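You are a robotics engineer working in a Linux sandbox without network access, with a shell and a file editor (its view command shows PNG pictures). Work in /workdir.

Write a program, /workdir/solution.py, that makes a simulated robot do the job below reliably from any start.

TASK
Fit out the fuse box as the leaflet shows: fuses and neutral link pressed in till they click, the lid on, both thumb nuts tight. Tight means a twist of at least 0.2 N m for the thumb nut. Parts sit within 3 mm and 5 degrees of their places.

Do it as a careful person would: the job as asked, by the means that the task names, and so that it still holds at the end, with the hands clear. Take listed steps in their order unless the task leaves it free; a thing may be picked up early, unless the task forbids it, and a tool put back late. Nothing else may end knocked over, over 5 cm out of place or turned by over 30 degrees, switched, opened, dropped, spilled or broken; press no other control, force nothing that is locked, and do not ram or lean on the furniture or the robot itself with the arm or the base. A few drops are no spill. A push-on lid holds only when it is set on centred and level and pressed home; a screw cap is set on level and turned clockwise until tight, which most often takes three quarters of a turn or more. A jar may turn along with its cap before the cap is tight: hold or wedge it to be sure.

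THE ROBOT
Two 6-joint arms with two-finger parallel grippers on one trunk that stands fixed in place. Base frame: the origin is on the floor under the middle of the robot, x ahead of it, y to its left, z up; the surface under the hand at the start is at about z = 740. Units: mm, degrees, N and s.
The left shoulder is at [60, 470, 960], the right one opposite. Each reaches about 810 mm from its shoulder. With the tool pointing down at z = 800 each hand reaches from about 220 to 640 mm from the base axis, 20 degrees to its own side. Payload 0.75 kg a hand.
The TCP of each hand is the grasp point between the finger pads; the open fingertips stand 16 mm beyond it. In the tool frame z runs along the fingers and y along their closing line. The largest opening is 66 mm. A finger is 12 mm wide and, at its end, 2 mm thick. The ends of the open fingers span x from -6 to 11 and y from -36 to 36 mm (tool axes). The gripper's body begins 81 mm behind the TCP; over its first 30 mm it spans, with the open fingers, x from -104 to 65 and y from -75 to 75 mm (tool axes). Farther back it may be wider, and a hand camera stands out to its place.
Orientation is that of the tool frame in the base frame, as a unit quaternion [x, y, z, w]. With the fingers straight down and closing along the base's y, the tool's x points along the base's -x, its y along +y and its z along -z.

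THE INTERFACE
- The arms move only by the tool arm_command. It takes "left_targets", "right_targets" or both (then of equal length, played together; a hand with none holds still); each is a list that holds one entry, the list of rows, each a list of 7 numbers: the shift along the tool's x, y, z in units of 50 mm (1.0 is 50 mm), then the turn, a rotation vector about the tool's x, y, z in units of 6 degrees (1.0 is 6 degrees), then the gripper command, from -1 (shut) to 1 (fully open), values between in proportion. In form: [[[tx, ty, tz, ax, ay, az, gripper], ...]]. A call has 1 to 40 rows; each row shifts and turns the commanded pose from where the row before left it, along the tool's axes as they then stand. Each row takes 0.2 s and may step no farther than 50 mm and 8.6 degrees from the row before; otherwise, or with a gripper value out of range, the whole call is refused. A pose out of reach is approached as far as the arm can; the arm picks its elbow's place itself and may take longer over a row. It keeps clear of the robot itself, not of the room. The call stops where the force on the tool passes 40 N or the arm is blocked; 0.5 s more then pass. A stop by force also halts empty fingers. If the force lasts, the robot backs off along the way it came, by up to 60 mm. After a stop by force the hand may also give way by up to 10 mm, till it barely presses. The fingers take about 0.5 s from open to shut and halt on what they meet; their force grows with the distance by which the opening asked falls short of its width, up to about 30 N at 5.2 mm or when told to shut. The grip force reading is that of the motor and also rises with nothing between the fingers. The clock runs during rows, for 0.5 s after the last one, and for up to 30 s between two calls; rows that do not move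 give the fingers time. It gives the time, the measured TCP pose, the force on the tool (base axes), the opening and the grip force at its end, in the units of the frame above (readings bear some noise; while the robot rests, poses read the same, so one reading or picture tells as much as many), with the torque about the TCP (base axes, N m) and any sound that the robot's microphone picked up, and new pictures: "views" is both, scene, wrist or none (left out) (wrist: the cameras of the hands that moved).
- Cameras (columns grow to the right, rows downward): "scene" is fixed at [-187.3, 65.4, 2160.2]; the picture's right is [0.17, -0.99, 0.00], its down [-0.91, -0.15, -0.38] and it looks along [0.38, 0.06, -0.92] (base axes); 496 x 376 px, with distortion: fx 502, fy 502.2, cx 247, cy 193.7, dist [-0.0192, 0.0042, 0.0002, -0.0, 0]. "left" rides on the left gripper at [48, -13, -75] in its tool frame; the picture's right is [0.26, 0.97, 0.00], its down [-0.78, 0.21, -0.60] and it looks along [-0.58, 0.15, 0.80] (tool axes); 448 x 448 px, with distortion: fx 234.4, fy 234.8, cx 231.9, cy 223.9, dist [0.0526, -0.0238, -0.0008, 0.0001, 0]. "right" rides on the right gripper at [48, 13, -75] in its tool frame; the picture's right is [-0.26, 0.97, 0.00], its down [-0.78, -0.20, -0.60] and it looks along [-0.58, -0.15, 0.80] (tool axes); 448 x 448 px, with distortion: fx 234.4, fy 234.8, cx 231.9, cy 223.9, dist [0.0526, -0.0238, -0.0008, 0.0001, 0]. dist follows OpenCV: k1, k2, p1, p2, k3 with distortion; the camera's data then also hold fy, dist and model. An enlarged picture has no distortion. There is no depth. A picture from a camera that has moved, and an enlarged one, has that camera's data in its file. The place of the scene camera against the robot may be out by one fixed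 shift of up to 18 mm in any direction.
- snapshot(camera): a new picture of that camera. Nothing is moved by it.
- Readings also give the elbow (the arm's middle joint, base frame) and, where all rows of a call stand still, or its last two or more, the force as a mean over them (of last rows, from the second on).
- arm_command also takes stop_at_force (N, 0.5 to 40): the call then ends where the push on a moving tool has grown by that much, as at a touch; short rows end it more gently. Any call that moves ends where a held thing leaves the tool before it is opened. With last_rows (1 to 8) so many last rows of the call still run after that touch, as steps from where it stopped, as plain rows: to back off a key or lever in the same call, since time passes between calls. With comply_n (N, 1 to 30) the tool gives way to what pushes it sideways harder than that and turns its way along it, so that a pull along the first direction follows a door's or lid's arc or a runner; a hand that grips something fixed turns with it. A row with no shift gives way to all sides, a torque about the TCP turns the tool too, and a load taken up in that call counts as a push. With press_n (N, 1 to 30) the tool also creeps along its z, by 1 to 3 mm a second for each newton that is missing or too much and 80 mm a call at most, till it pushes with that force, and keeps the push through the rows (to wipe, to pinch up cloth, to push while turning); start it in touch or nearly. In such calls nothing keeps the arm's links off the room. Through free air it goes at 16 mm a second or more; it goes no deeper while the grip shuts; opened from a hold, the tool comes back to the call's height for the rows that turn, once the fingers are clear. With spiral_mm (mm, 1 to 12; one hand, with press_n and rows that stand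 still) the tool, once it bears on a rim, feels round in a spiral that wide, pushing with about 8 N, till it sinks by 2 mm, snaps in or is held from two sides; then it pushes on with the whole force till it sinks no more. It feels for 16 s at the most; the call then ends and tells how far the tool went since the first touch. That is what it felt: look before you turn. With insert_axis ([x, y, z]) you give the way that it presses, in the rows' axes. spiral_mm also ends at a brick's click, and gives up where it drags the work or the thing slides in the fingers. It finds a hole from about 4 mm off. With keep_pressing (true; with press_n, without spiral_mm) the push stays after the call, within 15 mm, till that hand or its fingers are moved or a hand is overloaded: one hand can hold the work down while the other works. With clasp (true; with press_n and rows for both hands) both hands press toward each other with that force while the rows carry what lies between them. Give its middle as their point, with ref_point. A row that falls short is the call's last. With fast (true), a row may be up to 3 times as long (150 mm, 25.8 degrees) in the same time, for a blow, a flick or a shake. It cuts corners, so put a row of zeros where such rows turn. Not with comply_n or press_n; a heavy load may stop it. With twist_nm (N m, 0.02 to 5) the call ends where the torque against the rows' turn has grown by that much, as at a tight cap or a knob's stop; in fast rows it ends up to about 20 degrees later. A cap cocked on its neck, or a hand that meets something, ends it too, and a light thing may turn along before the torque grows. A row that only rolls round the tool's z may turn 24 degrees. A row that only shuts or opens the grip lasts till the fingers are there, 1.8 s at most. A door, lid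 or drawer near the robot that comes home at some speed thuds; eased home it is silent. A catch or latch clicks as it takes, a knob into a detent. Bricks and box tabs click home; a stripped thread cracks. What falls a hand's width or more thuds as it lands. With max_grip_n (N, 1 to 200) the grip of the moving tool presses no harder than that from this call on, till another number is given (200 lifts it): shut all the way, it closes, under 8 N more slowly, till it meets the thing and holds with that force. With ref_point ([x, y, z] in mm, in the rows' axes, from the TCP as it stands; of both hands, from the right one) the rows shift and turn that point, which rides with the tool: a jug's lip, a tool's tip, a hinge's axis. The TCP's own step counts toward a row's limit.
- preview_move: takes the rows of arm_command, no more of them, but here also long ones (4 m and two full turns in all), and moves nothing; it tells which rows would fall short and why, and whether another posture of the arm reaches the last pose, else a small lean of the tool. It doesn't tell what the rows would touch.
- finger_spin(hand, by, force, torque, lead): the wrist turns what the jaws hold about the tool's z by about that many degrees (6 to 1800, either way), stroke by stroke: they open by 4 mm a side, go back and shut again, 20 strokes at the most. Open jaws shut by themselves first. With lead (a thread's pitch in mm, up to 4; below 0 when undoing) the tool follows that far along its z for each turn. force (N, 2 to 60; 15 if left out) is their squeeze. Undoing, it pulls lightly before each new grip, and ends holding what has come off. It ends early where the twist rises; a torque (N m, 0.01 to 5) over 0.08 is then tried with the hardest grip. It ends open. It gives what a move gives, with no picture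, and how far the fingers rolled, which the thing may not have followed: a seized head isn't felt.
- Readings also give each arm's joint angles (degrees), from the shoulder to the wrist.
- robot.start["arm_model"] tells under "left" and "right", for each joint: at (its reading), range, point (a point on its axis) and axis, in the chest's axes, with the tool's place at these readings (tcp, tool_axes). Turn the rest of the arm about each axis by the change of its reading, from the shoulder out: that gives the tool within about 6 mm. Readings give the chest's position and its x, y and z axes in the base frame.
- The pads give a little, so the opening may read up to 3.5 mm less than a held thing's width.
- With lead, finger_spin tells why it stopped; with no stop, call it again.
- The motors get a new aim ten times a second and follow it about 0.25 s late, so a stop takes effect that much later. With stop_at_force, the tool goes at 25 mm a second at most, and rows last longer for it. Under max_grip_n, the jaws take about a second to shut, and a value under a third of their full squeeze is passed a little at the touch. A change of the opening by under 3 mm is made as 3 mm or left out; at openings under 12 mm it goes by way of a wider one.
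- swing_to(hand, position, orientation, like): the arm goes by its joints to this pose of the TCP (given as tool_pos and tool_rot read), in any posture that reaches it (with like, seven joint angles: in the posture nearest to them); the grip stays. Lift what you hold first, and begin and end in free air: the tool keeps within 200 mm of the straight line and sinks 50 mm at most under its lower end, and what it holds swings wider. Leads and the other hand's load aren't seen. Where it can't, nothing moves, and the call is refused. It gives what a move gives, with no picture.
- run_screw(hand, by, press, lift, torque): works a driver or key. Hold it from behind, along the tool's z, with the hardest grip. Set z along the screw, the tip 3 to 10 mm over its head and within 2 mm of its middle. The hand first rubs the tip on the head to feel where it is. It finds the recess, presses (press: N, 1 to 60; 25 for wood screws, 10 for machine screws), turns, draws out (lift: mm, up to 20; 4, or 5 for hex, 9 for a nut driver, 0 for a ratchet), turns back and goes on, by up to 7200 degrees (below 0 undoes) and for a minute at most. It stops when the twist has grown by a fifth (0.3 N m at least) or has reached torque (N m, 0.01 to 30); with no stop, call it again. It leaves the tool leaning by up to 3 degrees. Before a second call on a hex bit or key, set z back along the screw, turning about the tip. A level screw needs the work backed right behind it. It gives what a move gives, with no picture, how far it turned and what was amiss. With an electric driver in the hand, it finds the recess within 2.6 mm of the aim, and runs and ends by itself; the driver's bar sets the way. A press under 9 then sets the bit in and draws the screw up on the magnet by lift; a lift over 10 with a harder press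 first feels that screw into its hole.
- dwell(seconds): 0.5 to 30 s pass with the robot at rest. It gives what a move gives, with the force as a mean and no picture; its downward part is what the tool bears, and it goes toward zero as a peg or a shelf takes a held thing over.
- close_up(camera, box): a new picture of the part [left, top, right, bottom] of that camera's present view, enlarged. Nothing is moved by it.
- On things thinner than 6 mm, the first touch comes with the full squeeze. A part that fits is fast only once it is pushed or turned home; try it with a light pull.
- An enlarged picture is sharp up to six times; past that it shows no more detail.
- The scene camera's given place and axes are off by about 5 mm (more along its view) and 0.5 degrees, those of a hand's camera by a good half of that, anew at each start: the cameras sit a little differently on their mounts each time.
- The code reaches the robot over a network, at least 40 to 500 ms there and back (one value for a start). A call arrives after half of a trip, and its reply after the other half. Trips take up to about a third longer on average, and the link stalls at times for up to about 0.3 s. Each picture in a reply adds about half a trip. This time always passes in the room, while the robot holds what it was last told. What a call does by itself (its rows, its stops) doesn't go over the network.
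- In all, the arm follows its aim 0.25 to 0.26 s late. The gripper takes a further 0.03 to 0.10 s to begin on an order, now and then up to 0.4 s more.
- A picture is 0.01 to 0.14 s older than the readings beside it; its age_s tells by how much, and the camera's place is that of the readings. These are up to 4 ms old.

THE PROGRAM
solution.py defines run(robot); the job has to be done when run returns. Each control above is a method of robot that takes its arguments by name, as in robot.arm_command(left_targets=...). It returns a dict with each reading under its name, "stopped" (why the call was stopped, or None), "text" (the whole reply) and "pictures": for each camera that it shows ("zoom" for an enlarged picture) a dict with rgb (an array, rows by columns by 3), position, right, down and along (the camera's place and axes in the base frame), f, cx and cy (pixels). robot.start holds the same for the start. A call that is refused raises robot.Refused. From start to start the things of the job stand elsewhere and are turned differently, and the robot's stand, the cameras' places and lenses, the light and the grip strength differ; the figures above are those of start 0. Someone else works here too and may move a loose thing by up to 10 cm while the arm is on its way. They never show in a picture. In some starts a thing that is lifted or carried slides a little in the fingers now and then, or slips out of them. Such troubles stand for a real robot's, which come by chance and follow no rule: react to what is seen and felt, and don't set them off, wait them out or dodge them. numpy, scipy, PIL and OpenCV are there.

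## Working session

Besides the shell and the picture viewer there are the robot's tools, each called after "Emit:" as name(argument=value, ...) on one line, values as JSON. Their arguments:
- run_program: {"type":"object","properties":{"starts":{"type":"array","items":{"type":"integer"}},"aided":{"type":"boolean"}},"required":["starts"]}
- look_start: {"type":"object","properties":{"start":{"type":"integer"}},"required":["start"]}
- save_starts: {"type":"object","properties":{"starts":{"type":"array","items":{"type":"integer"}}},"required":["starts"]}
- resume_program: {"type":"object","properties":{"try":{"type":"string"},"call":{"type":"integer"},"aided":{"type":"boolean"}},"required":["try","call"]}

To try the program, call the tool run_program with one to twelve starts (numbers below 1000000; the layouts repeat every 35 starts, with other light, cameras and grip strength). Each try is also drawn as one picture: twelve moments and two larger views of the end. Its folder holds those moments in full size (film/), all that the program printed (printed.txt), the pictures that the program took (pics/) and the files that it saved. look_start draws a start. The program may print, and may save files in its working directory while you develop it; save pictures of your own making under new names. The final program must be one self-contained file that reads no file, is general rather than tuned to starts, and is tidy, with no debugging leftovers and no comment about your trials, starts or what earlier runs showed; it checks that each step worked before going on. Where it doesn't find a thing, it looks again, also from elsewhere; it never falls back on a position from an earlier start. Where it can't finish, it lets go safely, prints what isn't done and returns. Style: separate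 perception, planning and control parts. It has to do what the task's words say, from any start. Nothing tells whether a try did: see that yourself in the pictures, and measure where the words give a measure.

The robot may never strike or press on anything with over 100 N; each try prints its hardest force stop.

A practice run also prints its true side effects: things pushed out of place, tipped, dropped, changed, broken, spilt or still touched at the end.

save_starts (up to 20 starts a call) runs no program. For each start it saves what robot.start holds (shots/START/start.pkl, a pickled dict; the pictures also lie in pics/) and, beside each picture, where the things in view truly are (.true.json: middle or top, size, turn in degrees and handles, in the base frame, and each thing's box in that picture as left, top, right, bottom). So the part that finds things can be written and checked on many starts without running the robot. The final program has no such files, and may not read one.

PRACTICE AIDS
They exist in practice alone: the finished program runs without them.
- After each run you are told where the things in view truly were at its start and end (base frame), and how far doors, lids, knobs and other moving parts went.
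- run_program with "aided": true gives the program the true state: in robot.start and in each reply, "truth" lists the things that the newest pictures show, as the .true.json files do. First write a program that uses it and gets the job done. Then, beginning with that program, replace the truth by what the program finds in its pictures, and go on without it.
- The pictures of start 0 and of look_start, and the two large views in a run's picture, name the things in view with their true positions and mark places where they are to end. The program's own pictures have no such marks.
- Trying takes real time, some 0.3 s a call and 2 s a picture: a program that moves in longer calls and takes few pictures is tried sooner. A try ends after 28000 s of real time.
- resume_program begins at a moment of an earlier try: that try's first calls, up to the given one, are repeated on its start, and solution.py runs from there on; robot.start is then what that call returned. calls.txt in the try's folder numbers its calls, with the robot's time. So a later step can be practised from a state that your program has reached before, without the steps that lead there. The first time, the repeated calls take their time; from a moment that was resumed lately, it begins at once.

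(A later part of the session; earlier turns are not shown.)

```bash
cd /workdir; sed -n '/TAKE/,$p' runs/017_start2/dev.txt | head -90 | cut -c1-200
```

```text
  32   131s TAKE left partition#15 [520.    2.6 779.1] width 3 lean 40 q [  56.3   61.1   46.9  -42.5   61.1 -106.7]
  32   131s   park right
  34   139s     l rows 21 at [472.7  -4.  875.9] miss [ 0.5 -1.6 -0.1 -0.1 -0.  -0. ] F [ 3.1 -6.9 -1.7] gap 17.2  
  35   141s       see  fuse box#2         sup 0.69 n 631 d [ 0.4 -0.9  0.5  0.2  0.   0.2]
  35   141s       see  partition#15       sup 0.62 n 236 d [ 0.1  0.2  0.2 -1.3  0.2 -0.3]
  35   141s       see  fuse#11            sup 0.77 n 343 d [ 0.4 -1.2 -0.2 -0.2  0.2  0.2]
  35   141s       see  partition#16       sup 0.77 n 171 d [-0.3 -0.7  0.1 -0.2  0.1 -0.3]
  35   141s       see  partition#17       sup 0.82 n 196 d [-0.5 -0.4 -0.  -0.4  0.1 -0.1]
  36   144s     l rows  5 at [508.4   2.3 830.5] miss [ 0.9  2.  -0.6 -0.  -0.1  0.4] F [ 1.3 -1.5 -1.4] gap 17.2  
  37   145s       see  fuse box#2         sup 0.60 n 192 d [-0.1 -0.6  0.6  0.2  0.2  0.1]
  37   145s       see  partition#15       sup 0.71 n 271 d [ 0.3 -0.4 -0.1 -1.1  0.1  0. ]
  37   145s       see  fuse#11            sup 0.75 n 324 d [ 0.1 -0.5 -0.8 -0.2 -0.   0.3]
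  37   146s       see  partition#16       sup 0.82 n 142 d [-0.1 -0.6  0.1 -0.3  0.  -0.2]
  37   146s       see  partition#17       sup 0.86 n 166 d [-0.1 -0.4  0.  -0.3  0.  -0.1]
  38   149s     l rows  5 at [507.5   1.7 805.8] miss [-0.4  1.4 -3.1  0.3  0.1  0.2] F [ 1.4 -1.9 -2. ] gap 17.2  
  39   150s     l rows  1 at [508.2  -0.  810.6] miss [ 0.4 -0.3  1.6 -0.4 -0.1  0. ] F [ 3.7 -7.1 -0.6] gap 17.2  
  40   152s    shut 2.0 33.2
  40   152s   withdraw left
  41   155s     l rows  4 at [510.1   1.3 840.6] miss [ 0.7  0.1  0.   0.1 -0.1  0.1] F [ 3.8 -7.3 -1.2] gap 2.0  
  41   155s FIT left partition 1 lean 40 q [ 44.   21.4 127.1 -89.7  29.5 -54.3] offsets [ 0.2 -0.  -0.1  0.6 -3.1 -0.2]
  41   155s   enter left
  41   155s   hover left
  42   160s     l rows 11 at [417.8 244.2 856.7] miss [ 0.2  1.6  1.3  0.1 -0.   0.1] F [-0.7  0.8 -1.8] gap 2.0  
  43   161s       see  fuse box#2         sup 0.72 n 567 d [ 0.8 -1.7 -0.1 -0.1 -0.1  0.1]
  43   162s       see  partition#15       sup 0.61 n 161 d [ 0.6 -0.   0.4 -0.1  0.4 -0.3]
  44   166s     l rows  4 at [415.1 243.6 839. ] miss [-0.5  0.9 -1.9  0.2  0.4 -0.1] F [ 0.3 -0.2 -2.2] gap 2.0  
  45   167s       see  fuse box#2         sup 0.73 n 585 d [ 0.1 -0.1  0.1  0.   0.1  0. ]
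  45   167s       see  partition#15       sup 0.57 n 161 d [ 0.2 -0.1  0.  -0.  -0.1  0. ]
  45   168s       see+ partition#15       sup 0.56 n 161 d [ 0.5 -0.1 -0.2 -0.  -0.2  0.1]
  46   170s     l rows  1 at [415.5 242.1 840.7] miss [-0.1 -0.6  0.8 -0.2 -0.1  0.1] F [-1.8  2.1 -1. ] gap 2.0  
  47   177s     l rows 18 at [418.2 238.3 817.3] miss [-0.3 -4.3 -0.1 -0.1  0.  -0.2] F [ 0.5 -2.6 -2.7] gap 2.0 push [0. 0. 0.] 
  48   178s       see  fuse box#2         sup 0.73 n 583 d [ 0.2 -0.2  0.2  0.   0.1 -0. ]
  48   178s       see  partition#15       sup 0.59 n 143 d [-0.2 -0.6 -0.1 -0.5  0.2 -0.1]
  48   178s       see+ partition#15       sup 0.59 n 141 d [-0.7 -0.8 -0.1 -0.7  1.  -0.1]
  48   178s   press left
  49   184s     l rows  3 at [419.3 238.5 814.8] miss [ 0.8 -4.2  1.4 -0.4 -0.4 -0.4] F [ 0.3 -2.2  0.5] gap 2.0 push [0. 0. 0.] 
  50   186s     l rows  2 at [419.2 238.5 814.9] miss [ 0.7 -4.2  1.5 -0.6 -0.3 -0.2] F [ 2.3 -2.5 -1. ] gap 2.0 push [0. 0. 0.] 
  51   189s     l rows  4 at [418.4 238.4 810. ] miss [-0.2 -4.3  0.7 -0.  -0.3 -0.3] F [-1.6  1.4  3.6] gap 2.0 push [-0. -0. -4.] 
  52   193s     l rows  6 at [418.6 237.8 809.5] miss [ 0.3 -0.6  0.5  0.1 -0.1 -0.2] F [-0.9  0.9 24.5] gap 2.0 push [ -0.  -0. -24.] 
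  53   196s     l rows  3 at [419.  236.6 809.8] miss [ 0.4 -1.2  0.3 -0.2 -0.  -0.1] F [ 1.1  0.5 -0.2] gap 2.0 push [0. 0. 0.] 
  54   197s       see  fuse box#2         sup 0.74 n 591 d [-0.  -0.2  0.3 -0.1  0.  -0.1]
  54   198s       see  partition#15       sup 0.63 n 125 d [ 0.1  0.  -0.   0.1  0.   0.2]
  54   198s   release left
  55   200s   withdraw left
  56   203s     l rows  4 at [420.3 235.8 840.4] miss [ 1.5 -1.2  0.9 -0.4 -0.4 -0. ] F [ 2.3 -1.4 -0.3] gap 13.7  
  57   204s       see  fuse box#2         sup 0.73 n 684 d [ 0.1  0.2 -0.1  0.   0.   0. ]
  57   204s       see  partition#15       sup 0.56 n 193 d [-0.2  0.1 -0.5 -0.5 -0.1  0.6]
  57   204s       see+ partition#15       sup 0.56 n 194 d [-0.  -0.1 -0.6 -0.7 -0.3  0.6]
  58   209s TAKE right partition#16 [520.3 -42.9 779.1] width 3 lean -50 q [ 57.9  47.7  79.4 -67.9  44.  110.4]
  58   209s   park left
  59   216s     l rows 29 at [ 221.   757.2 1100.1] miss [ 0.7 -2.   0.2 -0.  -0.3 -0.5] F [-0.2 -0.7 -0.9] gap 13.7  
  61   224s     r rows 29 at [440.7 -45.2 869.6] miss [ 0.7 -0.6 -0.7 -0.2  0.   0.1] F [-0.6 -0.2 -1.1] gap 17.2  
  62   226s       see  fuse box#2         sup 0.78 n  39 d [-1.3  2.3  2.6  0.3 -0.3  0.4]
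  62   226s       see  partition#16       sup 0.61 n 317 d [ 0.4  0.5  0.5 -0.  -0.1  0.2]
  62   226s       see  fuse#9             sup 0.67 n 582 d [ 1.  -0.2 -0.6  0.1  0.4  0.2]
  62   226s       see  fuse#11            sup 0.50 n  19 d [-0.2  0.7 -0.5 -0.  -0.1 -0.1]
  62   226s       see  partition#17       sup 0.71 n 315 d [ 0.6 -0.6 -0.1 -0.4  0.1  0.1]
  63   229s     r rows  5 at [485.3 -43.9 834.9] miss [ 1.8 -1.   0.7 -0.1 -0.   0.2] F [-0.5 -0.7 -1.1] gap 17.2  
  64   231s       see  partition#16       sup 0.54 n 279 d [ 0.1  0.7  0.1 -0.1 -0.1  0.2]
  64   231s       see+ partition#16       sup 0.54 n 278 d [ 0.5  0.7  0.  -0.1 -0.1  0.2]
  64   231s       see  fuse#9             sup 0.59 n 360 d [ 0.1 -0.3 -0.3  0.1  0.2 -0.2]
  64   231s       see  partition#17       sup 0.73 n 234 d [-0.1 -0.4  0.1 -0.2  0.2  0.2]
  65   233s     r rows  1 at [484.7 -42.4 836.1] miss [ 0.8  0.2  2.   0.3 -0.4 -0.2] F [-2.4 -5.7  1.1] gap 17.2  
  66   235s     r rows  6 at [485.1 -42.3 810.2] miss [ 1.1  0.2  0.2 -0.1 -0.4 -0.1] F [ 0.9  0.5 -1.4] gap 17.2  
  67   238s    shut 2.0 32.8
  67   238s   withdraw right
  68   241s     r rows  4 at [483.5 -41.4 837.9] miss [-1.1  0.2 -2.4 -0.2  0.2  0. ] F [-0.9 -0.9 -2.3] gap 2.0  
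  68   241s   hand_over right
  69   248s     r rows 13 at [254.3 -57.9 962.3] miss [ 0.1  2.4 -1.  -0.1  0.2  0.4] F [ 1.9  3.9 -1.3] gap 2.0  
  70   250s       see  fuse box#2         sup 0.57 n 373 d [-0.3 -0.3 -0.2  0.   0.2  0. ]
  70   250s       see  partition#16       sup 0.68 n 205 d [ 0.9  0.4  0.5  0.6 -0.7  0.6]
  72   262s     l rows 28 at [ 297.9   19.5 1008.9] miss [-0.7 -2.3  1.1 -0.2 -0.  -0.2] F [ 3.5 -3.2  1.3] gap 22.6  
  73   263s       see  fuse box#2         sup 0.65 n 557 d [-1.1  0.7 -0.6 -0.1  0.  -0. ]
  73   264s       see  partition#16       sup 0.73 n 264 d [-0.4 -0.7  2.1  0.3  0.4 -0.2]
  74   268s     l rows  6 at [284.6  -4.1 973.8] miss [0.4 1.  1.3 0.  0.3 0. ] F [-3.6  4.2 -1.3] gap 22.6  
  75   269s       see  fuse box#2         sup 0.58 n 539 d [-0.2  0.  -0.2 -0.1 -0.  -0. ]
  75   269s       see  partition#16       sup 0.68 n 267 d [ 0.1 -0.2  1.   0.2  0.2 -0.2]
  76   274s     l rows  4 at [276.2 -21.4 952.2] miss [ 0.7 -0.6  0.9 -0.2 -0.2 -0.1] F [ 0.7 -2.2 -0.6] gap 22.6  
  77   276s    shut 2.0 32.7
  79   282s     r rows  6 at [ 237.3  -89.8 1024.8] miss [-0.6 -0.   0.6  0.1 -0.2 -0. ] F [1.1 2.1 0.4] gap 19.9  
  79   282s   park right
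  80   293s     r rows 26 at [ 220.8 -759.3 1100.7] miss [ 0.8  0.5  1.2  0.2 -0.2 -0. ] F [ 0.5 -0.8  0.4] gap 19.9  
  81   295s FIT left partition 2 lean 20 q [31.3 45.5 69.6  9.8 85.7 28.3] offsets [ 0.  -0.1 -0.   0.6 -3.2 -0.2]
  81   295s   enter left
  81   295s   hover left
  82   301s     l rows 15 at [438.6 194.3 860.9] miss [ 0.6 -1.6  0.2 -0.1  0.  -0. ] F [ 0.2 -0.2  0. ] gap 2.0  
  83   303s       see  fuse box#2         sup 0.71 n 716 d [-0.   1.3 -0.2 -0.2 -0.  -0.1]
  83   303s       see  partition#16       sup 0.56 n 164 d [-1.1  0.3  0.1 -0.1  0.5  0. ]
  83   303s       see+ partition#16       sup 0.60 n 165 d [-7.4  3.6  0.   3.   7.1  0.5]
  84   307s     l rows  4 at [438.4 196.5 846.2] miss [ 0.1  0.5 -0.   0.1 -0.1 -0.1] F [-0.9  1.3  0.3] gap 2.0  
```

```bash
cd /workdir; sed -n '/FIT left partition 2/,$p' runs/017_start2/dev.txt | head -48 | cut -c1-170; cat dev/err.py; cd dev; python3 err.py 017_start2 partition | head -50
```

```text
  81   295s FIT left partition 2 lean 20 q [31.3 45.5 69.6  9.8 85.7 28.3] offsets [ 0.  -0.1 -0.   0.6 -3.2 -0.2]
  81   295s   enter left
  81   295s   hover left
  82   301s     l rows 15 at [438.6 194.3 860.9] miss [ 0.6 -1.6  0.2 -0.1  0.  -0. ] F [ 0.2 -0.2  0. ] gap 2.0  
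  83   303s       see  fuse box#2         sup 0.71 n 716 d [-0.   1.3 -0.2 -0.2 -0.  -0.1]
  83   303s       see  partition#16       sup 0.56 n 164 d [-1.1  0.3  0.1 -0.1  0.5  0. ]
  83   303s       see+ partition#16       sup 0.60 n 165 d [-7.4  3.6  0.   3.   7.1  0.5]
  84   307s     l rows  4 at [438.4 196.5 846.2] miss [ 0.1  0.5 -0.   0.1 -0.1 -0.1] F [-0.9  1.3  0.3] gap 2.0  
  85   309s       see  fuse box#2         sup 0.72 n 703 d [ 0.1 -0.  -0.1 -0.2  0.   0. ]
  85   309s       see  partition#16       sup 0.53 n 164 d [-0.5  0.1 -0.   0.1  0.5  0. ]
  85   309s       see+ partition#16       sup 0.59 n 165 d [-6.8  3.7 -0.4  3.3  7.   0.8]
  86   314s     l rows  2 at [436.6 196.4 843.2] miss [-0.1  0.2 -3.   0.2  0.2 -0.2] F [ 7.8 -4.6  0. ] gap 2.0  
  87   315s     l rows  1 at [435.5 196.8 846.9] miss [-1.2  0.6  0.6 -0.   0.2  0.2] F [-3.5  2.7 -1.1] gap 2.0  
  88   318s     l rows  1 at [437.1 195.8 846.8] miss [ 0.4 -0.5  0.4 -0.4 -0.3  0. ] F [-1.9  1.2 -0.1] gap 2.0  
  89   328s     l rows 18 at [442.8 196.  829.9] miss [ 2.7 -0.2  7.8 -0.1 -0.6  0.4] F [-1.5  1.9  8.9] gap 2.0 push [0. 0. 0.] 
  90   329s       see  fuse box#2         sup 0.69 n 684 d [ 0.1 -0.   0.  -0.1  0.1  0. ]
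  90   330s       see  partition#16       sup 0.63 n 158 d [ 0.1  1.1 -0.2  1.  -0.   0.4]
  90   330s   press left
  91   334s     l rows  5 at [439.8 196.1 826.3] miss [-0.3 -0.1  8.3  0.2 -0.1  0.6] F [-6.4  3.7  9.3] gap 2.0 push [0. 0. 0.] 
  92   338s     l rows  3 at [439.3 196.  825.8] miss [-0.8 -0.2  7.8  0.1  0.1  0.7] F [-7.5  6.1 10.6] gap 2.0 push [0. 0. 0.] 
  93   342s     l rows  6 at [437.7 196.1 822.7] miss [-2.4 -0.1  8.8  0.2  0.2  0.5] F [-13.9   8.2  14.9] gap 2.0 push [-0. -0. -4.] 
  94   348s     l rows  6 at [437.7 197.7 822.9] miss [0.  1.5 1.2 0.  0.  0.2] F [-1.9  1.8 26.7] gap 2.0 push [ -0.  -0. -24.] 
  95   351s     l rows  3 at [437.6 197.5 822.7] miss [-0.1 -0.2 -0.2  0.1  0.   0.2] F [-2.5  2.5  0.5] gap 2.0 push [0. 0. 0.] 
  96   352s       see  fuse box#2         sup 0.71 n 643 d [-0.1  0.1 -0.2 -0.1  0.1  0. ]
  96   353s       see  partition#16       sup 0.53 n 158 d [ 1.2  0.2  0.3  0.3 -0.4  0.3]
  96   353s       see+ partition#16       sup 0.63 n 153 d [ 4.9  1.1 -0.9  0.5 -4.4  1.5]
  97   356s     l rows  3 at [440.7 197.4 824. ] miss [0.7 1.3 2.5 0.5 0.2 0.6] F [-5.1  3.4  5. ] gap 2.0 push [-0. -0. -4.] 
  98   360s     l rows  6 at [439.6 198.1 822.7] miss [-1.1  0.7 -0.2  0.2  0.1  0.1] F [-4.8  3.9 31.4] gap 2.0 push [ -0.  -0. -30.] 
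  99   362s     l rows  3 at [439.4 197.7 822.4] miss [-0.2 -0.4 -0.3  0.   0.1 -0. ] F [-3.8  1.9 -0.1] gap 2.0 push [0. 0. 0.] 
 100   363s       see  fuse box#2         sup 0.69 n 639 d [ 0.1 -0.1 -0.3 -0.  -0.   0. ]
 100   363s       see  partition#16       sup 0.57 n 162 d [ 1.4  0.1  0.1  0.2 -0.8  0.2]
 100   363s       see+ partition#16       sup 0.58 n 159 d [ 5.5  0.  -0.9 -0.4 -5.3  0.9]
 101   367s     l rows  3 at [439.6 197.8 822.5] miss [-0.2  1.6  1.1  0.4  0.   0.6] F [2.2 0.  7.9] gap 2.0 push [-0. -0. -4.] 
 102   369s TROUBLE stopped in row 8 (left hand): the force on the tool passed its limit at 40 N (the readings are from after the stop); the commanded pose is now the mea
 102   369s   recover
 102   369s   withdraw left
 104   373s     l rows  4 at [439.4 199.2 852. ] miss [ 0.2 -0.   0.7  0.1 -0.1 -0. ] F [-2.6  1.   0.9] gap 2.0  
 105   375s FIT left partition 2 lean 20 q [  42.5   25.5  107.7  -24.5   37.3 -119.2] offsets [ 0.  -0.2  0.1  0.6 -3.2 -0.2]
 105   375s   enter left
 105   375s   hover left
 106   385s     l rows 34 at [423.4 198.8 860.7] miss [ 0.8  1.2  0.8 -0.  -0.1  0.2] F [ 1.5 -2.1  0.7] gap 2.0  
 107   386s       see  fuse box#2         sup 0.72 n 654 d [ 0.  -0.5 -0.4  0.1  0.1 -0. ]
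 107   386s       see  partition#16       sup 0.54 n 161 d [-0.9 -0.2  0.  -0.2  0.9  0.1]
 107   387s       see+ partition#16       sup 0.61 n 160 d [-6.7  1.1 -0.9  1.4  7.6  0.6]
 108   392s     l rows  4 at [422.1 196.4 846.2] miss [-0.4 -0.2  0.5  0.   0.2 -0.1] F [-3.3  4.4 -0.7] gap 2.0  
 109   394s       see  fuse box#2         sup 0.72 n 652 d [ 0.   0.   0.   0.1 -0.   0. ]
 109   394s       see  partition#16       sup 0.56 n 160 d [-0.5 -0.2 -0.  -0.1  0.7  0.1]
 109   394s       see+ partition#16       sup 0.65 n 159 d [-5.6  1.2 -0.6  1.5  6.7  0.2]
"""err.py RUN [name]: error of things relative to the box (belief before the picture, and the picture's own fit) against truth"""
from core import *
run=sys.argv[1]; pat=sys.argv[2] if len(sys.argv)>2 else ''
L=load(run); kinds={k.name:k for k in globals().values() if isinstance(k,Kind)}
tn={'fuse':'blade fuse','green cover':'terminal cover','yellow cover':'terminal cover','lid':'box lid'}
truth=None; by=None; wh=None
for n,name,kw,r in L:
    if 'truth' in r:
        truth=r['truth']
        ys=sorted(t['centre'][1] for t in truth if t['name']=='partition')
        if by is None and len(ys)==3: by=round((ys[1]+237)/50)*50
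    if r.get('pictures'): wh=list(r['pictures'])[0]
    if name=='note:match' and wh in('left','right') and pat in kw['name']:
        nm=kw['name'].split('#')[0]
        if nm in('fingers','fuse box','rack','leaflet') or kw['support']<0.4: continue
        box=[T for k,T in kw['things'] if k=='fuse box'][0]
        c=kinds[nm].shape.centre
        g=apply(inv(box)@kw['camera']@kw['guess'],c); f=apply(inv(box)@kw['camera']@kw['fit'],c)
        cand=[np.array(t['centre'])-(423.0,by,740) for t in truth if t['name']==tn.get(nm,nm)]
        if not cand: continue
        t=min(cand,key=lambda t:np.linalg.norm(t-f))
        ray=unit((kw['camera']@kw['fit'])[:3,3]-kw['camera'][:3,3])
        if n>30: print(n,wh[0],f"{kw['name']:18s} {kw['support']:.2f}",'truth',t,'guess err',np.round(g-t,1),'fit err',np.round(f-t,1),'ray',np.round(ray,1),int(np.linalg.norm(kw['fit'][:3,3])))
31 l partition#15       0.76 truth [  90. -192.   39.] guess err [-0.  -0.8  0. ] fit err [ 0.1 -0.5 -0.1] ray [ 0.3 -0.5 -0.8] 389
31 l partition#16       0.84 truth [  90. -237.   39.] guess err [ 0.1  0.3 -0.1] fit err [ 0.1  0.5 -0.2] ray [ 0.3 -0.6 -0.7] 414
35 l partition#15       0.62 truth [  90. -192.   39.] guess err [-0.  -0.7  0. ] fit err [0.2 0.3 0.3] ray [ 0.2  0.  -1. ] 225
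35 l partition#16       0.77 truth [  90. -237.   39.] guess err [ 0.1  0.4 -0.1] fit err [-0.1 -0.1  0.1] ray [ 0.2 -0.2 -1. ] 229
35 l partition#17       0.82 truth [  90. -279.   39.] guess err [ 0.3  0.2 -0.1] fit err [-0.1  0.  -0.1] ray [ 0.2 -0.4 -0.9] 242
37 l partition#15       0.71 truth [  90. -192.   39.] guess err [ 0.  -0.3 -0. ] fit err [ 0.4 -0.1 -0.1] ray [ 0.1 -0.  -1. ] 174
37 l partition#16       0.82 truth [  90. -237.   39.] guess err [ 0.1  0.3 -0.1] fit err [ 0.  -0.1 -0. ] ray [ 0.1 -0.3 -1. ] 182
37 l partition#17       0.86 truth [  90. -279.   39.] guess err [ 0.2  0.1 -0.2] fit err [ 0.1 -0.1 -0.1] ray [ 0.1 -0.5 -0.9] 199
43 l partition#15       0.61 truth [ 0. 49. 87.] guess err [-1.1 -0.  -1.4] fit err [-0.3  0.  -1.1] ray [ 0.2 -0.1 -1. ] 154
45 l partition#15       0.57 truth [-2. 47. 69.] guess err [ 0.3  0.4 -0.5] fit err [ 0.4  0.3 -0.5] ray [ 0.2 -0.1 -1. ] 155
45 l partition#15       0.56 truth [-2. 47. 69.] guess err [ 0.3  0.4 -0.5] fit err [ 0.6  0.3 -0.7] ray [ 0.2 -0.1 -1. ] 155
48 l partition#15       0.59 truth [-2. 42. 47.] guess err [ 1.   0.1 -1.3] fit err [ 0.9 -0.3 -1.4] ray [ 0.1 -0.1 -1. ] 155
48 l partition#15       0.59 truth [-2. 42. 47.] guess err [ 1.   0.1 -1.3] fit err [ 0.9 -0.4 -1.5] ray [ 0.1 -0.1 -1. ] 155
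54 l partition#15       0.63 truth [ 0. 40. 40.] guess err [-0.   0.2 -1.5] fit err [ 0.1  0.2 -1.5] ray [ 0.1 -0.1 -1. ] 155
57 l partition#15       0.56 truth [ 0. 41. 39.] guess err [ 0.  -0.8 -0.5] fit err [-0.2 -0.5 -1. ] ray [ 0.1 -0.1 -1. ] 185
57 l partition#15       0.56 truth [ 0. 41. 39.] guess err [ 0.  -0.8 -0.5] fit err [-0.2 -0.5 -1.1] ray [ 0.1 -0.1 -1. ] 185
62 r partition#16       0.61 truth [  90. -237.   39.] guess err [ 0.1  0.1 -0.2] fit err [0.5 0.6 0.3] ray [ 0.8 -0.  -0.6] 210
62 r partition#17       0.71 truth [  90. -279.   39.] guess err [ 0.1  0.  -0.3] fit err [ 0.8 -0.4 -0.4] ray [ 0.8 -0.3 -0.6] 218
64 r partition#16       0.54 truth [  90. -237.   39.] guess err [ 0.1  0.2 -0.2] fit err [ 0.1  1.  -0.1] ray [ 0.8 -0.1 -0.6] 155
64 r partition#16       0.54 truth [  90. -237.   39.] guess err [ 0.1  0.2 -0.2] fit err [ 0.5  0.9 -0.2] ray [ 0.8 -0.1 -0.6] 156
64 r partition#17       0.73 truth [  90. -279.   39.] guess err [ 0.2 -0.1 -0.3] fit err [ 0.3 -0.3 -0.2] ray [ 0.7 -0.3 -0.6] 165
70 r partition#16       0.68 truth [-166. -234.  182.] guess err [-0.5  0.5 -1.7] fit err [-0.1  0.7 -1. ] ray [ 0.4  0.5 -0.8] 142
73 l partition#16       0.73 truth [-166. -235.  182.] guess err [-0.1  1.6 -1.3] fit err [-0.3  0.7  0.8] ray [-0.2 -0.3 -0.9] 222
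75 l partition#16       0.68 truth [-166. -235.  182.] guess err [-0.2  0.8 -0.5] fit err [0.1 0.4 0.6] ray [-0.2 -0.2 -0.9] 179
83 l partition#16       0.56 truth [ 0. -3. 87.] guess err [ 0.8  0.2 -1.3] fit err [-0.1  0.5 -1.1] ray [ 0.2  0.1 -1. ] 154
83 l partition#16       0.60 truth [ 0. -3. 87.] guess err [ 0.8  0.2 -1.3] fit err [-2.5  2.  -1.2] ray [ 0.1  0.1 -1. ] 154
85 l partition#16       0.53 truth [ 0.  0. 72.] guess err [ 0.6  0.5 -1.2] fit err [ 0.3  0.5 -1.2] ray [ 0.2  0.1 -1. ] 154
85 l partition#16       0.59 truth [ 0.  0. 72.] guess err [ 0.6  0.5 -1.2] fit err [-2.2  2.2 -1.5] ray [ 0.1  0.1 -1. ] 154
90 l partition#16       0.63 truth [ 6. -2. 56.] guess err [-2.7  1.7 -2. ] fit err [-2.7  2.2 -2.2] ray [ 0.2  0.1 -1. ] 154
96 l partition#16       0.53 truth [ 4. -1. 50.] guess err [-6.3  2.4 -3.3] fit err [-5.3  2.4 -3. ] ray [ 0.2  0.1 -1. ] 154
96 l partition#16       0.63 truth [ 4. -1. 50.] guess err [-6.3  2.4 -3.3] fit err [-4.   3.2 -4.3] ray [ 0.2  0.1 -1. ] 156
100 l partition#16       0.57 truth [ 6.  0. 51.] guess err [-6.3  2.1 -4.7] fit err [-5.3  2.1 -4.6] ray [ 0.2  0.1 -1. ] 155
100 l partition#16       0.58 truth [ 6.  0. 51.] guess err [-6.3  2.1 -4.7] fit err [-3.9  2.3 -5.8] ray [ 0.2  0.1 -1. ] 157
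107 l partition#16       0.54 truth [-6.  3. 91.] guess err [ 6.4 -2.3 -5.4] fit err [ 6.  -2.4 -5.3] ray [-0.1 -0.1 -1. ] 155
107 l partition#16       0.61 truth [-6.  3. 91.] guess err [ 6.4 -2.3 -5.4] fit err [ 4.  -2.  -6.2] ray [-0.1 -0.1 -1. ] 156
109 l partition#16       0.56 truth [-6.  1. 76.] guess err [ 4.9 -2.5 -4.9] fit err [ 4.8 -2.7 -4.9] ray [-0.1 -0.1 -1. ] 155
109 l partition#16       0.65 truth [-6.  1. 76.] guess err [ 4.9 -2.5 -4.9] fit err [ 3.1 -2.2 -5.5] ray [-0.1 -0.1 -1. ] 156
113 l partition#16       0.57 truth [-3. -1. 52.] guess err [ 4.3 -1.4 -4.4] fit err [ 4.4 -1.6 -4.7] ray [-0.1 -0.1 -1. ] 155
113 l partition#16       0.75 truth [-3. -1. 52.] guess err [ 4.3 -1.4 -4.4] fit err [ 6.3 -2.7 -5.1] ray [-0.1 -0.1 -1. ] 155
119 l partition#16       0.63 truth [-2. -1. 50.] guess err [ 5.6 -2.2 -4.5] fit err [ 5.2 -2.2 -4.7] ray [-0.1 -0.1 -1. ] 155
123 l partition#16       0.58 truth [-5. -1. 51.] guess err [ 5.1 -2.1 -5.4] fit err [ 4.8 -2.1 -5.7] ray [-0.1 -0.1 -1. ] 155
123 l partition#16       0.73 truth [-5. -1. 51.] guess err [ 5.1 -2.1 -5.4] fit err [ 5.7 -3.1 -6.1] ray [-0.1 -0.1 -1. ] 155
127 l partition#16       0.68 truth [-5. -1. 51.] guess err [ 4.8 -3.3 -5.7] fit err [ 5.  -3.6 -6.2] ray [-0.1 -0.1 -1. ] 155
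132 l partition#16       0.57 truth [ 4. -4. 87.] guess err [-3.2  2.9 -2.1] fit err [-3.5  2.7 -2.6] ray [ 0.2  0.1 -1. ] 155
132 l partition#16       0.66 truth [ 4. -4. 87.] guess err [-3.2  2.9 -2.1] fit err [-2.5  1.8 -3.2] ray [ 0.2  0.  -1. ] 156
134 l partition#16       0.64 truth [ 1. -2. 73.] guess err [-2.8  2.6 -2.5] fit err [-3.   2.5 -3. ] ray [ 0.2  0.1 -1. ] 155
138 l partition#16       0.69 truth [ 4. -2. 54.] guess err [-3.4  2.4 -1.7] fit err [-3.6  2.3 -2.2] ray [ 0.1  0.1 -1. ] 155
144 l partition#16       0.51 truth [11. -4. 46.] guess err [-1.7  2.9 -3.2] fit err [-3.   3.2 -2.7] ray [ 0.1  0.  -1. ] 154
144 l partition#16       0.56 truth [11. -4. 46.] guess err [-1.7  2.9 -3.2] fit err [-4.3  3.3 -3.7] ray [ 0.1  0.  -1. ] 155
148 l partition#16       0.49 truth [ 8. -4. 44.] guess err [-1.3  2.6 -2. ] fit err [-2.4  3.  -1.7] ray [ 0.1  0.  -1. ] 154
```

```bash
cd /workdir/dev; cat show.py; python3 show.py 017_start2 45,48,83,85 1.6; cat ../src/30_vision.py
```

```text
"""show.py RUN CALL[,CALL..] [scale] [x0 y0 x1 y1] : hand-camera pictures with the fitted models; prints truth"""
from core import *
run=sys.argv[1]; calls=[int(c) for c in sys.argv[2].split(',')]; sc=float(sys.argv[3]) if len(sys.argv)>3 else 1.5
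crop=[int(v) for v in sys.argv[4:8]] if len(sys.argv)>7 else None
L=load(run); kinds={k.name:k for k in globals().values() if isinstance(k,Kind)}
ims=[]
for c in calls:
    rep=[r for n,name,kw,r in L if n==c and r.get('pictures')][0]
    v=View(pic(list(rep['pictures'].values())[0]))
    notes=[kw for n,name,kw,r in L if n==c and name=='note:match']
    items={}
    for kw in notes:
        nm=kw['name'].split('#')[0]
        if nm!='fingers': items[kw['name']]=(kinds[nm].shape,kw['fit'])
    oth=[]
    if notes:
        kw=notes[-1]; oth=[(finger_shape(g),inv(kw['camera'])@T) for T,g in kw['tools'].values()]
    for raw in ((True,False) if os.environ.get('RAW') else (False,)):
        im=overlay(v,[] if raw else list(items.values()),sc,float(os.environ.get('GAIN',1.2)),str(c),oth)
        if crop: im=im[int(crop[1]*sc):int(crop[3]*sc),int(crop[0]*sc):int(crop[2]*sc)]
        ims.append(im)
grid(ims,int(os.environ.get('COLS',2)))


# =====================================================================================
# Perception, first layer: fitting the edges of a known shape to a picture.
# Poses in this layer are given in the camera's frame (x right, y down, z along).
# =====================================================================================

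TABLE_COLOUR = np.array([100.0, 122.0, 148.0])
DARK_FLOOR = 14.0
VEIL = 2.3  # how much a clear lid weakens the contrasts behind it
SHARED_ERROR = 0.35  # the part of an edge point's variance that all points of its edge have in common


class View:
    """A picture without distortion, with the pose that its camera was reported to have."""

    def __init__(self, picture):
        rgb = np.ascontiguousarray(picture["rgb"])
        self.f = float(picture["f"])
        self.middle = np.array([picture["cx"], picture["cy"]]) - 0.5
        if picture.get("dist") is not None:
            lens = np.array([[self.f, 0, self.middle[0]], [0, picture["fy"], self.middle[1]], [0, 0, 1]])
            ideal = lens.copy()
            ideal[1, 1] = self.f
            maps = cv2.initUndistortRectifyMap(lens, np.array(picture["dist"], float), None, ideal,
                                               rgb.shape[1::-1], cv2.CV_32FC1)
            rgb = cv2.remap(rgb, *maps, cv2.INTER_CUBIC, borderMode=cv2.BORDER_REPLICATE)
        self.rgb = rgb
        self.size = np.array(rgb.shape[1::-1])
        axes = np.c_[picture["right"], picture["down"], picture["along"]]
        self.pose = pose(picture["position"], Rotation.from_matrix(axes).as_matrix())
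        self.hidden = np.zeros(rgb.shape[:2], bool)
        self._blurred = {}

    def project(self, points):
        return points[..., :2] / np.maximum(points[..., 2:], 1.0) * self.f + self.middle

    def rays(self, pixels):
        pixels = np.asarray(pixels, float)
        return np.concatenate([(pixels - self.middle) / self.f, np.ones(pixels.shape[:-1] + (1,))], axis=-1)

    def shows(self, pixels, margin=3):
        return np.all((pixels >= margin) & (pixels < self.size - margin), axis=-1)

    def blurred(self, sigma):
        if sigma not in self._blurred:
            self._blurred[sigma] = cv2.GaussianBlur(self.rgb.astype(np.float32), (0, 0), sigma)
        return self._blurred[sigma]

    def colours(self, pixels, sigma=0.7):
        """Colours at a two-dimensional array of pixels."""
        return cv2.remap(self.blurred(sigma), pixels.astype(np.float32), None, cv2.INTER_LINEAR,
                         borderMode=cv2.BORDER_REPLICATE)


def cast(view, bodies, pixels):
    """What the rays through pixels meet first among (shape, pose) pairs: depth, normal, colour, body, and
    whether it is veiled. They pass through the clear solids of all but the first."""
    rays = view.rays(pixels)
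    depth, veil = np.full((2, len(rays)), np.inf)
    normal = np.zeros((len(rays), 3))
    colour = np.tile(TABLE_COLOUR, (len(rays), 1))
    owner = np.full(len(rays), -1)
    for index, (shape, T) in enumerate(bodies):
        origin, local = inv(T)[:3, 3], rays @ T[:3, :3]
        aim = shape.centre - origin
        near = np.flatnonzero(np.linalg.norm(np.cross(unit(local), aim), axis=1) < shape.radius)
        for solid in shape.solids if len(near) else ():
            corners = apply(T, solid.points)
            if corners[:, 2].max() < 1:
                continue
            chosen = near
            if corners[:, 2].min() > 1:
                outline = view.project(corners)
                chosen = near[np.all((pixels[near] >= outline.min(axis=0))
                                     & (pixels[near] <= outline.max(axis=0)), axis=1)]
                if not len(chosen):
                    continue
            slope = local[chosen] @ solid.planes[:, :3].T
            slope[np.abs(slope) < 1e-12] = 1e-12
            reach = -(solid.planes[:, :3] @ origin + solid.planes[:, 3]) / slope
            entries = np.where(slope < 0, reach, -np.inf)
            enter, leave = entries.max(axis=1), np.where(slope > 0, reach, np.inf).min(axis=1)
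            hit = (enter < leave) & (enter > 0) & (enter < depth[chosen])
            rows = chosen[hit]
            if solid.clear and index > 0:
                veil[rows] = enter[hit]
                continue
            depth[rows], colour[rows], owner[rows] = enter[hit], solid.colour, index
            normal[rows] = solid.planes[entries[hit].argmax(axis=1), :3] @ T[:3, :3].T
    return depth, normal, colour, owner, veil < depth


class Outline:
    """The edge points of a shape that a camera should see, with the contrast expected across each."""

    def __init__(self, view, shape, T, others=(), limit=900, known_ground=True):
        points = apply(T, shape.sample)
        first = np.sum(shape.first @ T[:3, :3].T * points, axis=1) < 0
        second = np.sum(shape.second @ T[:3, :3].T * points, axis=1) < 0
        sharp = np.sum(shape.first * shape.second, axis=1) < 0.85
        keep = ((first != second) | (first & sharp)) & (points[:, 2] > 15) & view.shows(view.project(points))
        index = np.flatnonzero(keep)
        if len(index) > 2 * limit:
            index = index[np.linspace(0, len(index) - 1, 2 * limit).astype(int)]
        self.view, self.point, self.tangent = view, shape.sample[index], shape.tangent[index]
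        points, pixels, across = self.place(T)
        depth, normal, colour, owner, veiled = (
            a.reshape(3, len(index), *a.shape[1:]) for a in
            cast(view, [(shape, T), *others], np.vstack([pixels, pixels - 1.2 * across, pixels + 1.2 * across])))
        self.contrast = np.log(colour[2] + DARK_FLOOR) - np.log(colour[1] + DARK_FLOOR)
        crease = np.linalg.norm(normal[2] - normal[1], axis=1) > 0.5
        change = np.abs(self.contrast).max(axis=1) > 0.02
        in_front = (owner[1:] > 0) & (depth[1:] < points[:, 2] - 0.5)
        seen = (depth[0] > points[:, 2] - 0.4) & (crease | change) & ~in_front.any(axis=0)
        open_ground = (owner[1:] < 0).any(axis=0)
        if not known_ground:
            self.contrast[open_ground] = 0
        self.weight = shape.weight[index] * np.where(change | open_ground, 1.0, 0.35)
        chosen = np.flatnonzero(seen)
        if len(chosen) > limit:
            chosen = chosen[np.linspace(0, len(chosen) - 1, limit).astype(int)]
        self.index = index[chosen]
        self.point, self.tangent = self.point[chosen], self.tangent[chosen]
        self.contrast, self.weight = self.contrast[chosen], self.weight[chosen]
        self.gain = np.where(veiled[0, chosen], VEIL, 1.0)

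    def __len__(self):
        return len(self.point)

    def place(self, T):
        """The points in the camera's frame, their pixels and the picture's direction across the edge."""
        points = apply(T, self.point)
        pixels = self.view.project(points)
        along = unit(self.view.project(points + 0.1 * self.tangent @ T[:3, :3].T) - pixels)
        return points, pixels, along[:, ::-1] * (1, -1)

    def jacobian(self, T):
        """How far each point moves across its edge, in pixels, for a nudge of the shape."""
        points, _, across = self.place(T)
        slope = np.c_[across, -np.sum(across * points[:, :2], axis=1) / points[:, 2]] * self.view.f / points[:, 2:]
        return np.c_[slope, np.cross(points - T[:3, 3], slope) * RAD]

    def likeness(self, steps):
        """From 0 to 1: how well colour steps (points by candidates by 3) agree with the expected ones."""
        def split(v):
            grey = v.mean(axis=-1, keepdims=True)
            return np.concatenate([grey, 1.3 * (v - grey)], axis=-1)

        steps, wanted = split(steps * self.gain[:, None, None]), split(self.contrast)[:, None]
        size, wanted_size = np.linalg.norm(steps, axis=-1), np.linalg.norm(wanted, axis=-1)
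        agreement = np.sum(steps * wanted, axis=-1) / np.maximum(size * wanted_size, 1e-6)
        trust = np.clip((wanted_size - 0.25) / 0.45, 0, 1)
        needed = 0.1 + 0.15 * wanted_size
        return size ** 2 / (size ** 2 + needed ** 2) * (1 - trust + trust * np.clip(agreement + 0.15, 0, 1))

    def measure(self, T, reach):
        """For each point the offset to the best edge within reach pixels, and that edge's quality."""
        _, pixels, across = self.place(T)
        span = int(np.ceil(reach)) + 3
        offsets = np.arange(-span, span + 1)
        line = pixels[:, None] + offsets[None, :, None] * across[:, None]
        along = (across[:, ::-1] * (1, -1))[:, None]
        profile = sum(self.view.colours(line + k * along) for k in (-2, -1, 0, 1, 2)) / 5
        logs = np.log(profile + DARK_FLOOR)
        likeness = self.likeness(logs[:, 4:] - logs[:, :-4])
        slope = np.linalg.norm(profile[:, 2:] - profile[:, :-2], axis=2)
        before, here, after = slope[:, :-2], slope[:, 1:-1], slope[:, 2:]
        peak = (here >= before) & (here > after)
        where = offsets[2:-2] + 0.5 * (before - after) / np.minimum(before - 2 * here + after, -1e-6)
        where = np.where(peak, where, offsets[2:-2])
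        quality = likeness * peak * self.view.shows(line[:, 2:-2], 1)
        best = np.argmax(quality * np.exp(-0.5 * (where / (0.7 * reach)) ** 2), axis=1)
        rows = np.arange(len(best))
        return where[rows, best], quality[rows, best]

    def support(self, T, tolerance=1.5):
        """The share of the outline that the picture confirms."""
        if len(self) < 8:
            return 0.0
        offset, quality = self.measure(T, 2 * tolerance)
        return float(np.average(quality * np.exp(-0.5 * (offset / tolerance) ** 2), weights=self.weight))

    def vote(self, T, moves, sigma):
        """Coarse support for each of many sets of pixel moves (sets by points by 2)."""
        _, pixels, across = self.place(T)
        pixels = (pixels + moves).transpose(1, 0, 2)
        step = (1.3 * sigma * across)[:, None]
        steps = (np.log(self.view.colours(pixels + step, sigma) + DARK_FLOOR)
                 - np.log(self.view.colours(pixels - step, sigma) + DARK_FLOOR))
        return self.weight @ (self.likeness(steps) * self.view.shows(pixels, 0)) / self.weight.sum()


class Fit:
    """A fitted pose with the number of edge points in sight and the share of them that is confirmed.
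    The picture's own say about a nudge from that pose is given as information and pull."""

    def __init__(self, T, count, support=0.0, information=np.zeros((6, 6)), pull=np.zeros(6)):
        self.pose, self.count, self.support, self.information, self.pull = T, count, support, information, pull


def refine(view, shape, T, guess, covariance, others=(), reaches=(7, 5, 4, 3, 2.5, 2), known_ground=True):
    """Pulls the shape's edges onto the picture's, from pose T, held to a guess of the given covariance."""
    prior = np.linalg.inv(covariance)
    for count, reach in enumerate(reaches):
        if count % 2 == 0:
            outline = Outline(view, shape, T, others, known_ground=known_ground)
            if len(outline) < 8:
                return Fit(T, len(outline))
        offset, quality = outline.measure(T, reach)
        J, strayed = outline.jacobian(T), between(guess, T)
        edge = shape.edge[outline.index]
        share = outline.weight / (1 + SHARED_ERROR * np.bincount(edge, quality)[edge])
        base = quality * share * min(2.0, 150 / share.sum())
        step = np.zeros(6)
        for scale in (reach, 0.5 * reach, 0.3 * reach, 0.3 * reach):
            weight = base / (1 + ((offset - J @ step) / scale) ** 2) ** 2 / max(1.0, 0.4 * reach) ** 2
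            information = J.T * weight @ J
            step = np.linalg.solve(information + prior, J.T @ (weight * offset) - prior @ strayed)
        T = nudge(T, step)
    return Fit(T, len(outline), outline.support(T), information, J.T @ (weight * (offset - J @ step)))


def search(view, shape, guess, covariance, others=(), known_ground=True, keep=3):
    """Finds a shape near a guess: tries many poses that the covariance allows, then refines the best few."""
    rng = np.random.default_rng(0)
    outline = Outline(view, shape, guess, others, 160, known_ground)
    if len(outline) < 8:
        return Fit(guess, len(outline))
    root = np.linalg.cholesky(covariance)
    pixels = outline.place(guess)[1]

    def score(draws, sigma):
        nudges = draws @ root.T
        turns = Rotation.from_rotvec(nudges[:, 3:], degrees=True).as_matrix()
        points = (outline.point @ guess[:3, :3].T) @ turns.transpose(0, 2, 1) + (guess[:3, 3] + nudges[:, :3])[:, None]
        return outline.vote(guess, view.project(points) - pixels, sigma) - 0.002 * np.sum(draws ** 2, axis=1)

    moves = outline.jacobian(guess) @ root
    gains, modes = np.linalg.eigh(moves.T @ moves / len(moves))
    gains = np.sqrt(np.maximum(gains, 1e-9))
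    starts = [guess]
    if gains.max() > 1.5:
        sigma = float(np.clip(np.round(gains.max() / 5), 2, 5))
        draws = np.vstack([np.zeros(6), rng.normal(size=(2500, 6)) * np.where(gains > sigma, 1.3, 0.3) @ modes.T])
        for grain in (sigma, max(2.0, sigma - 2)):
            leaders = draws[np.argsort(-score(draws, grain))[:40]]
            jitter = rng.normal(size=(40, 25, 6)) * np.minimum(0.6, 0.8 * grain / gains) @ modes.T
            draws = np.vstack([leaders, (leaders[:, None] + jitter).reshape(-1, 6)])
        draws, starts = draws[np.argsort(-score(draws, 2.0))], []
        while len(draws) and len(starts) < keep:
            starts.append(nudge(guess, root @ draws[0]))
            draws = draws[np.linalg.norm((draws - draws[0]) @ modes * gains, axis=1) > 4]
    fits = [refine(view, shape, T, guess, covariance, others, known_ground=known_ground) for T in starts]
    most = max(1, *(fit.count for fit in fits))
    return max(fits, key=lambda fit: fit.support * min(1.0, fit.count / most + 0.2))
```

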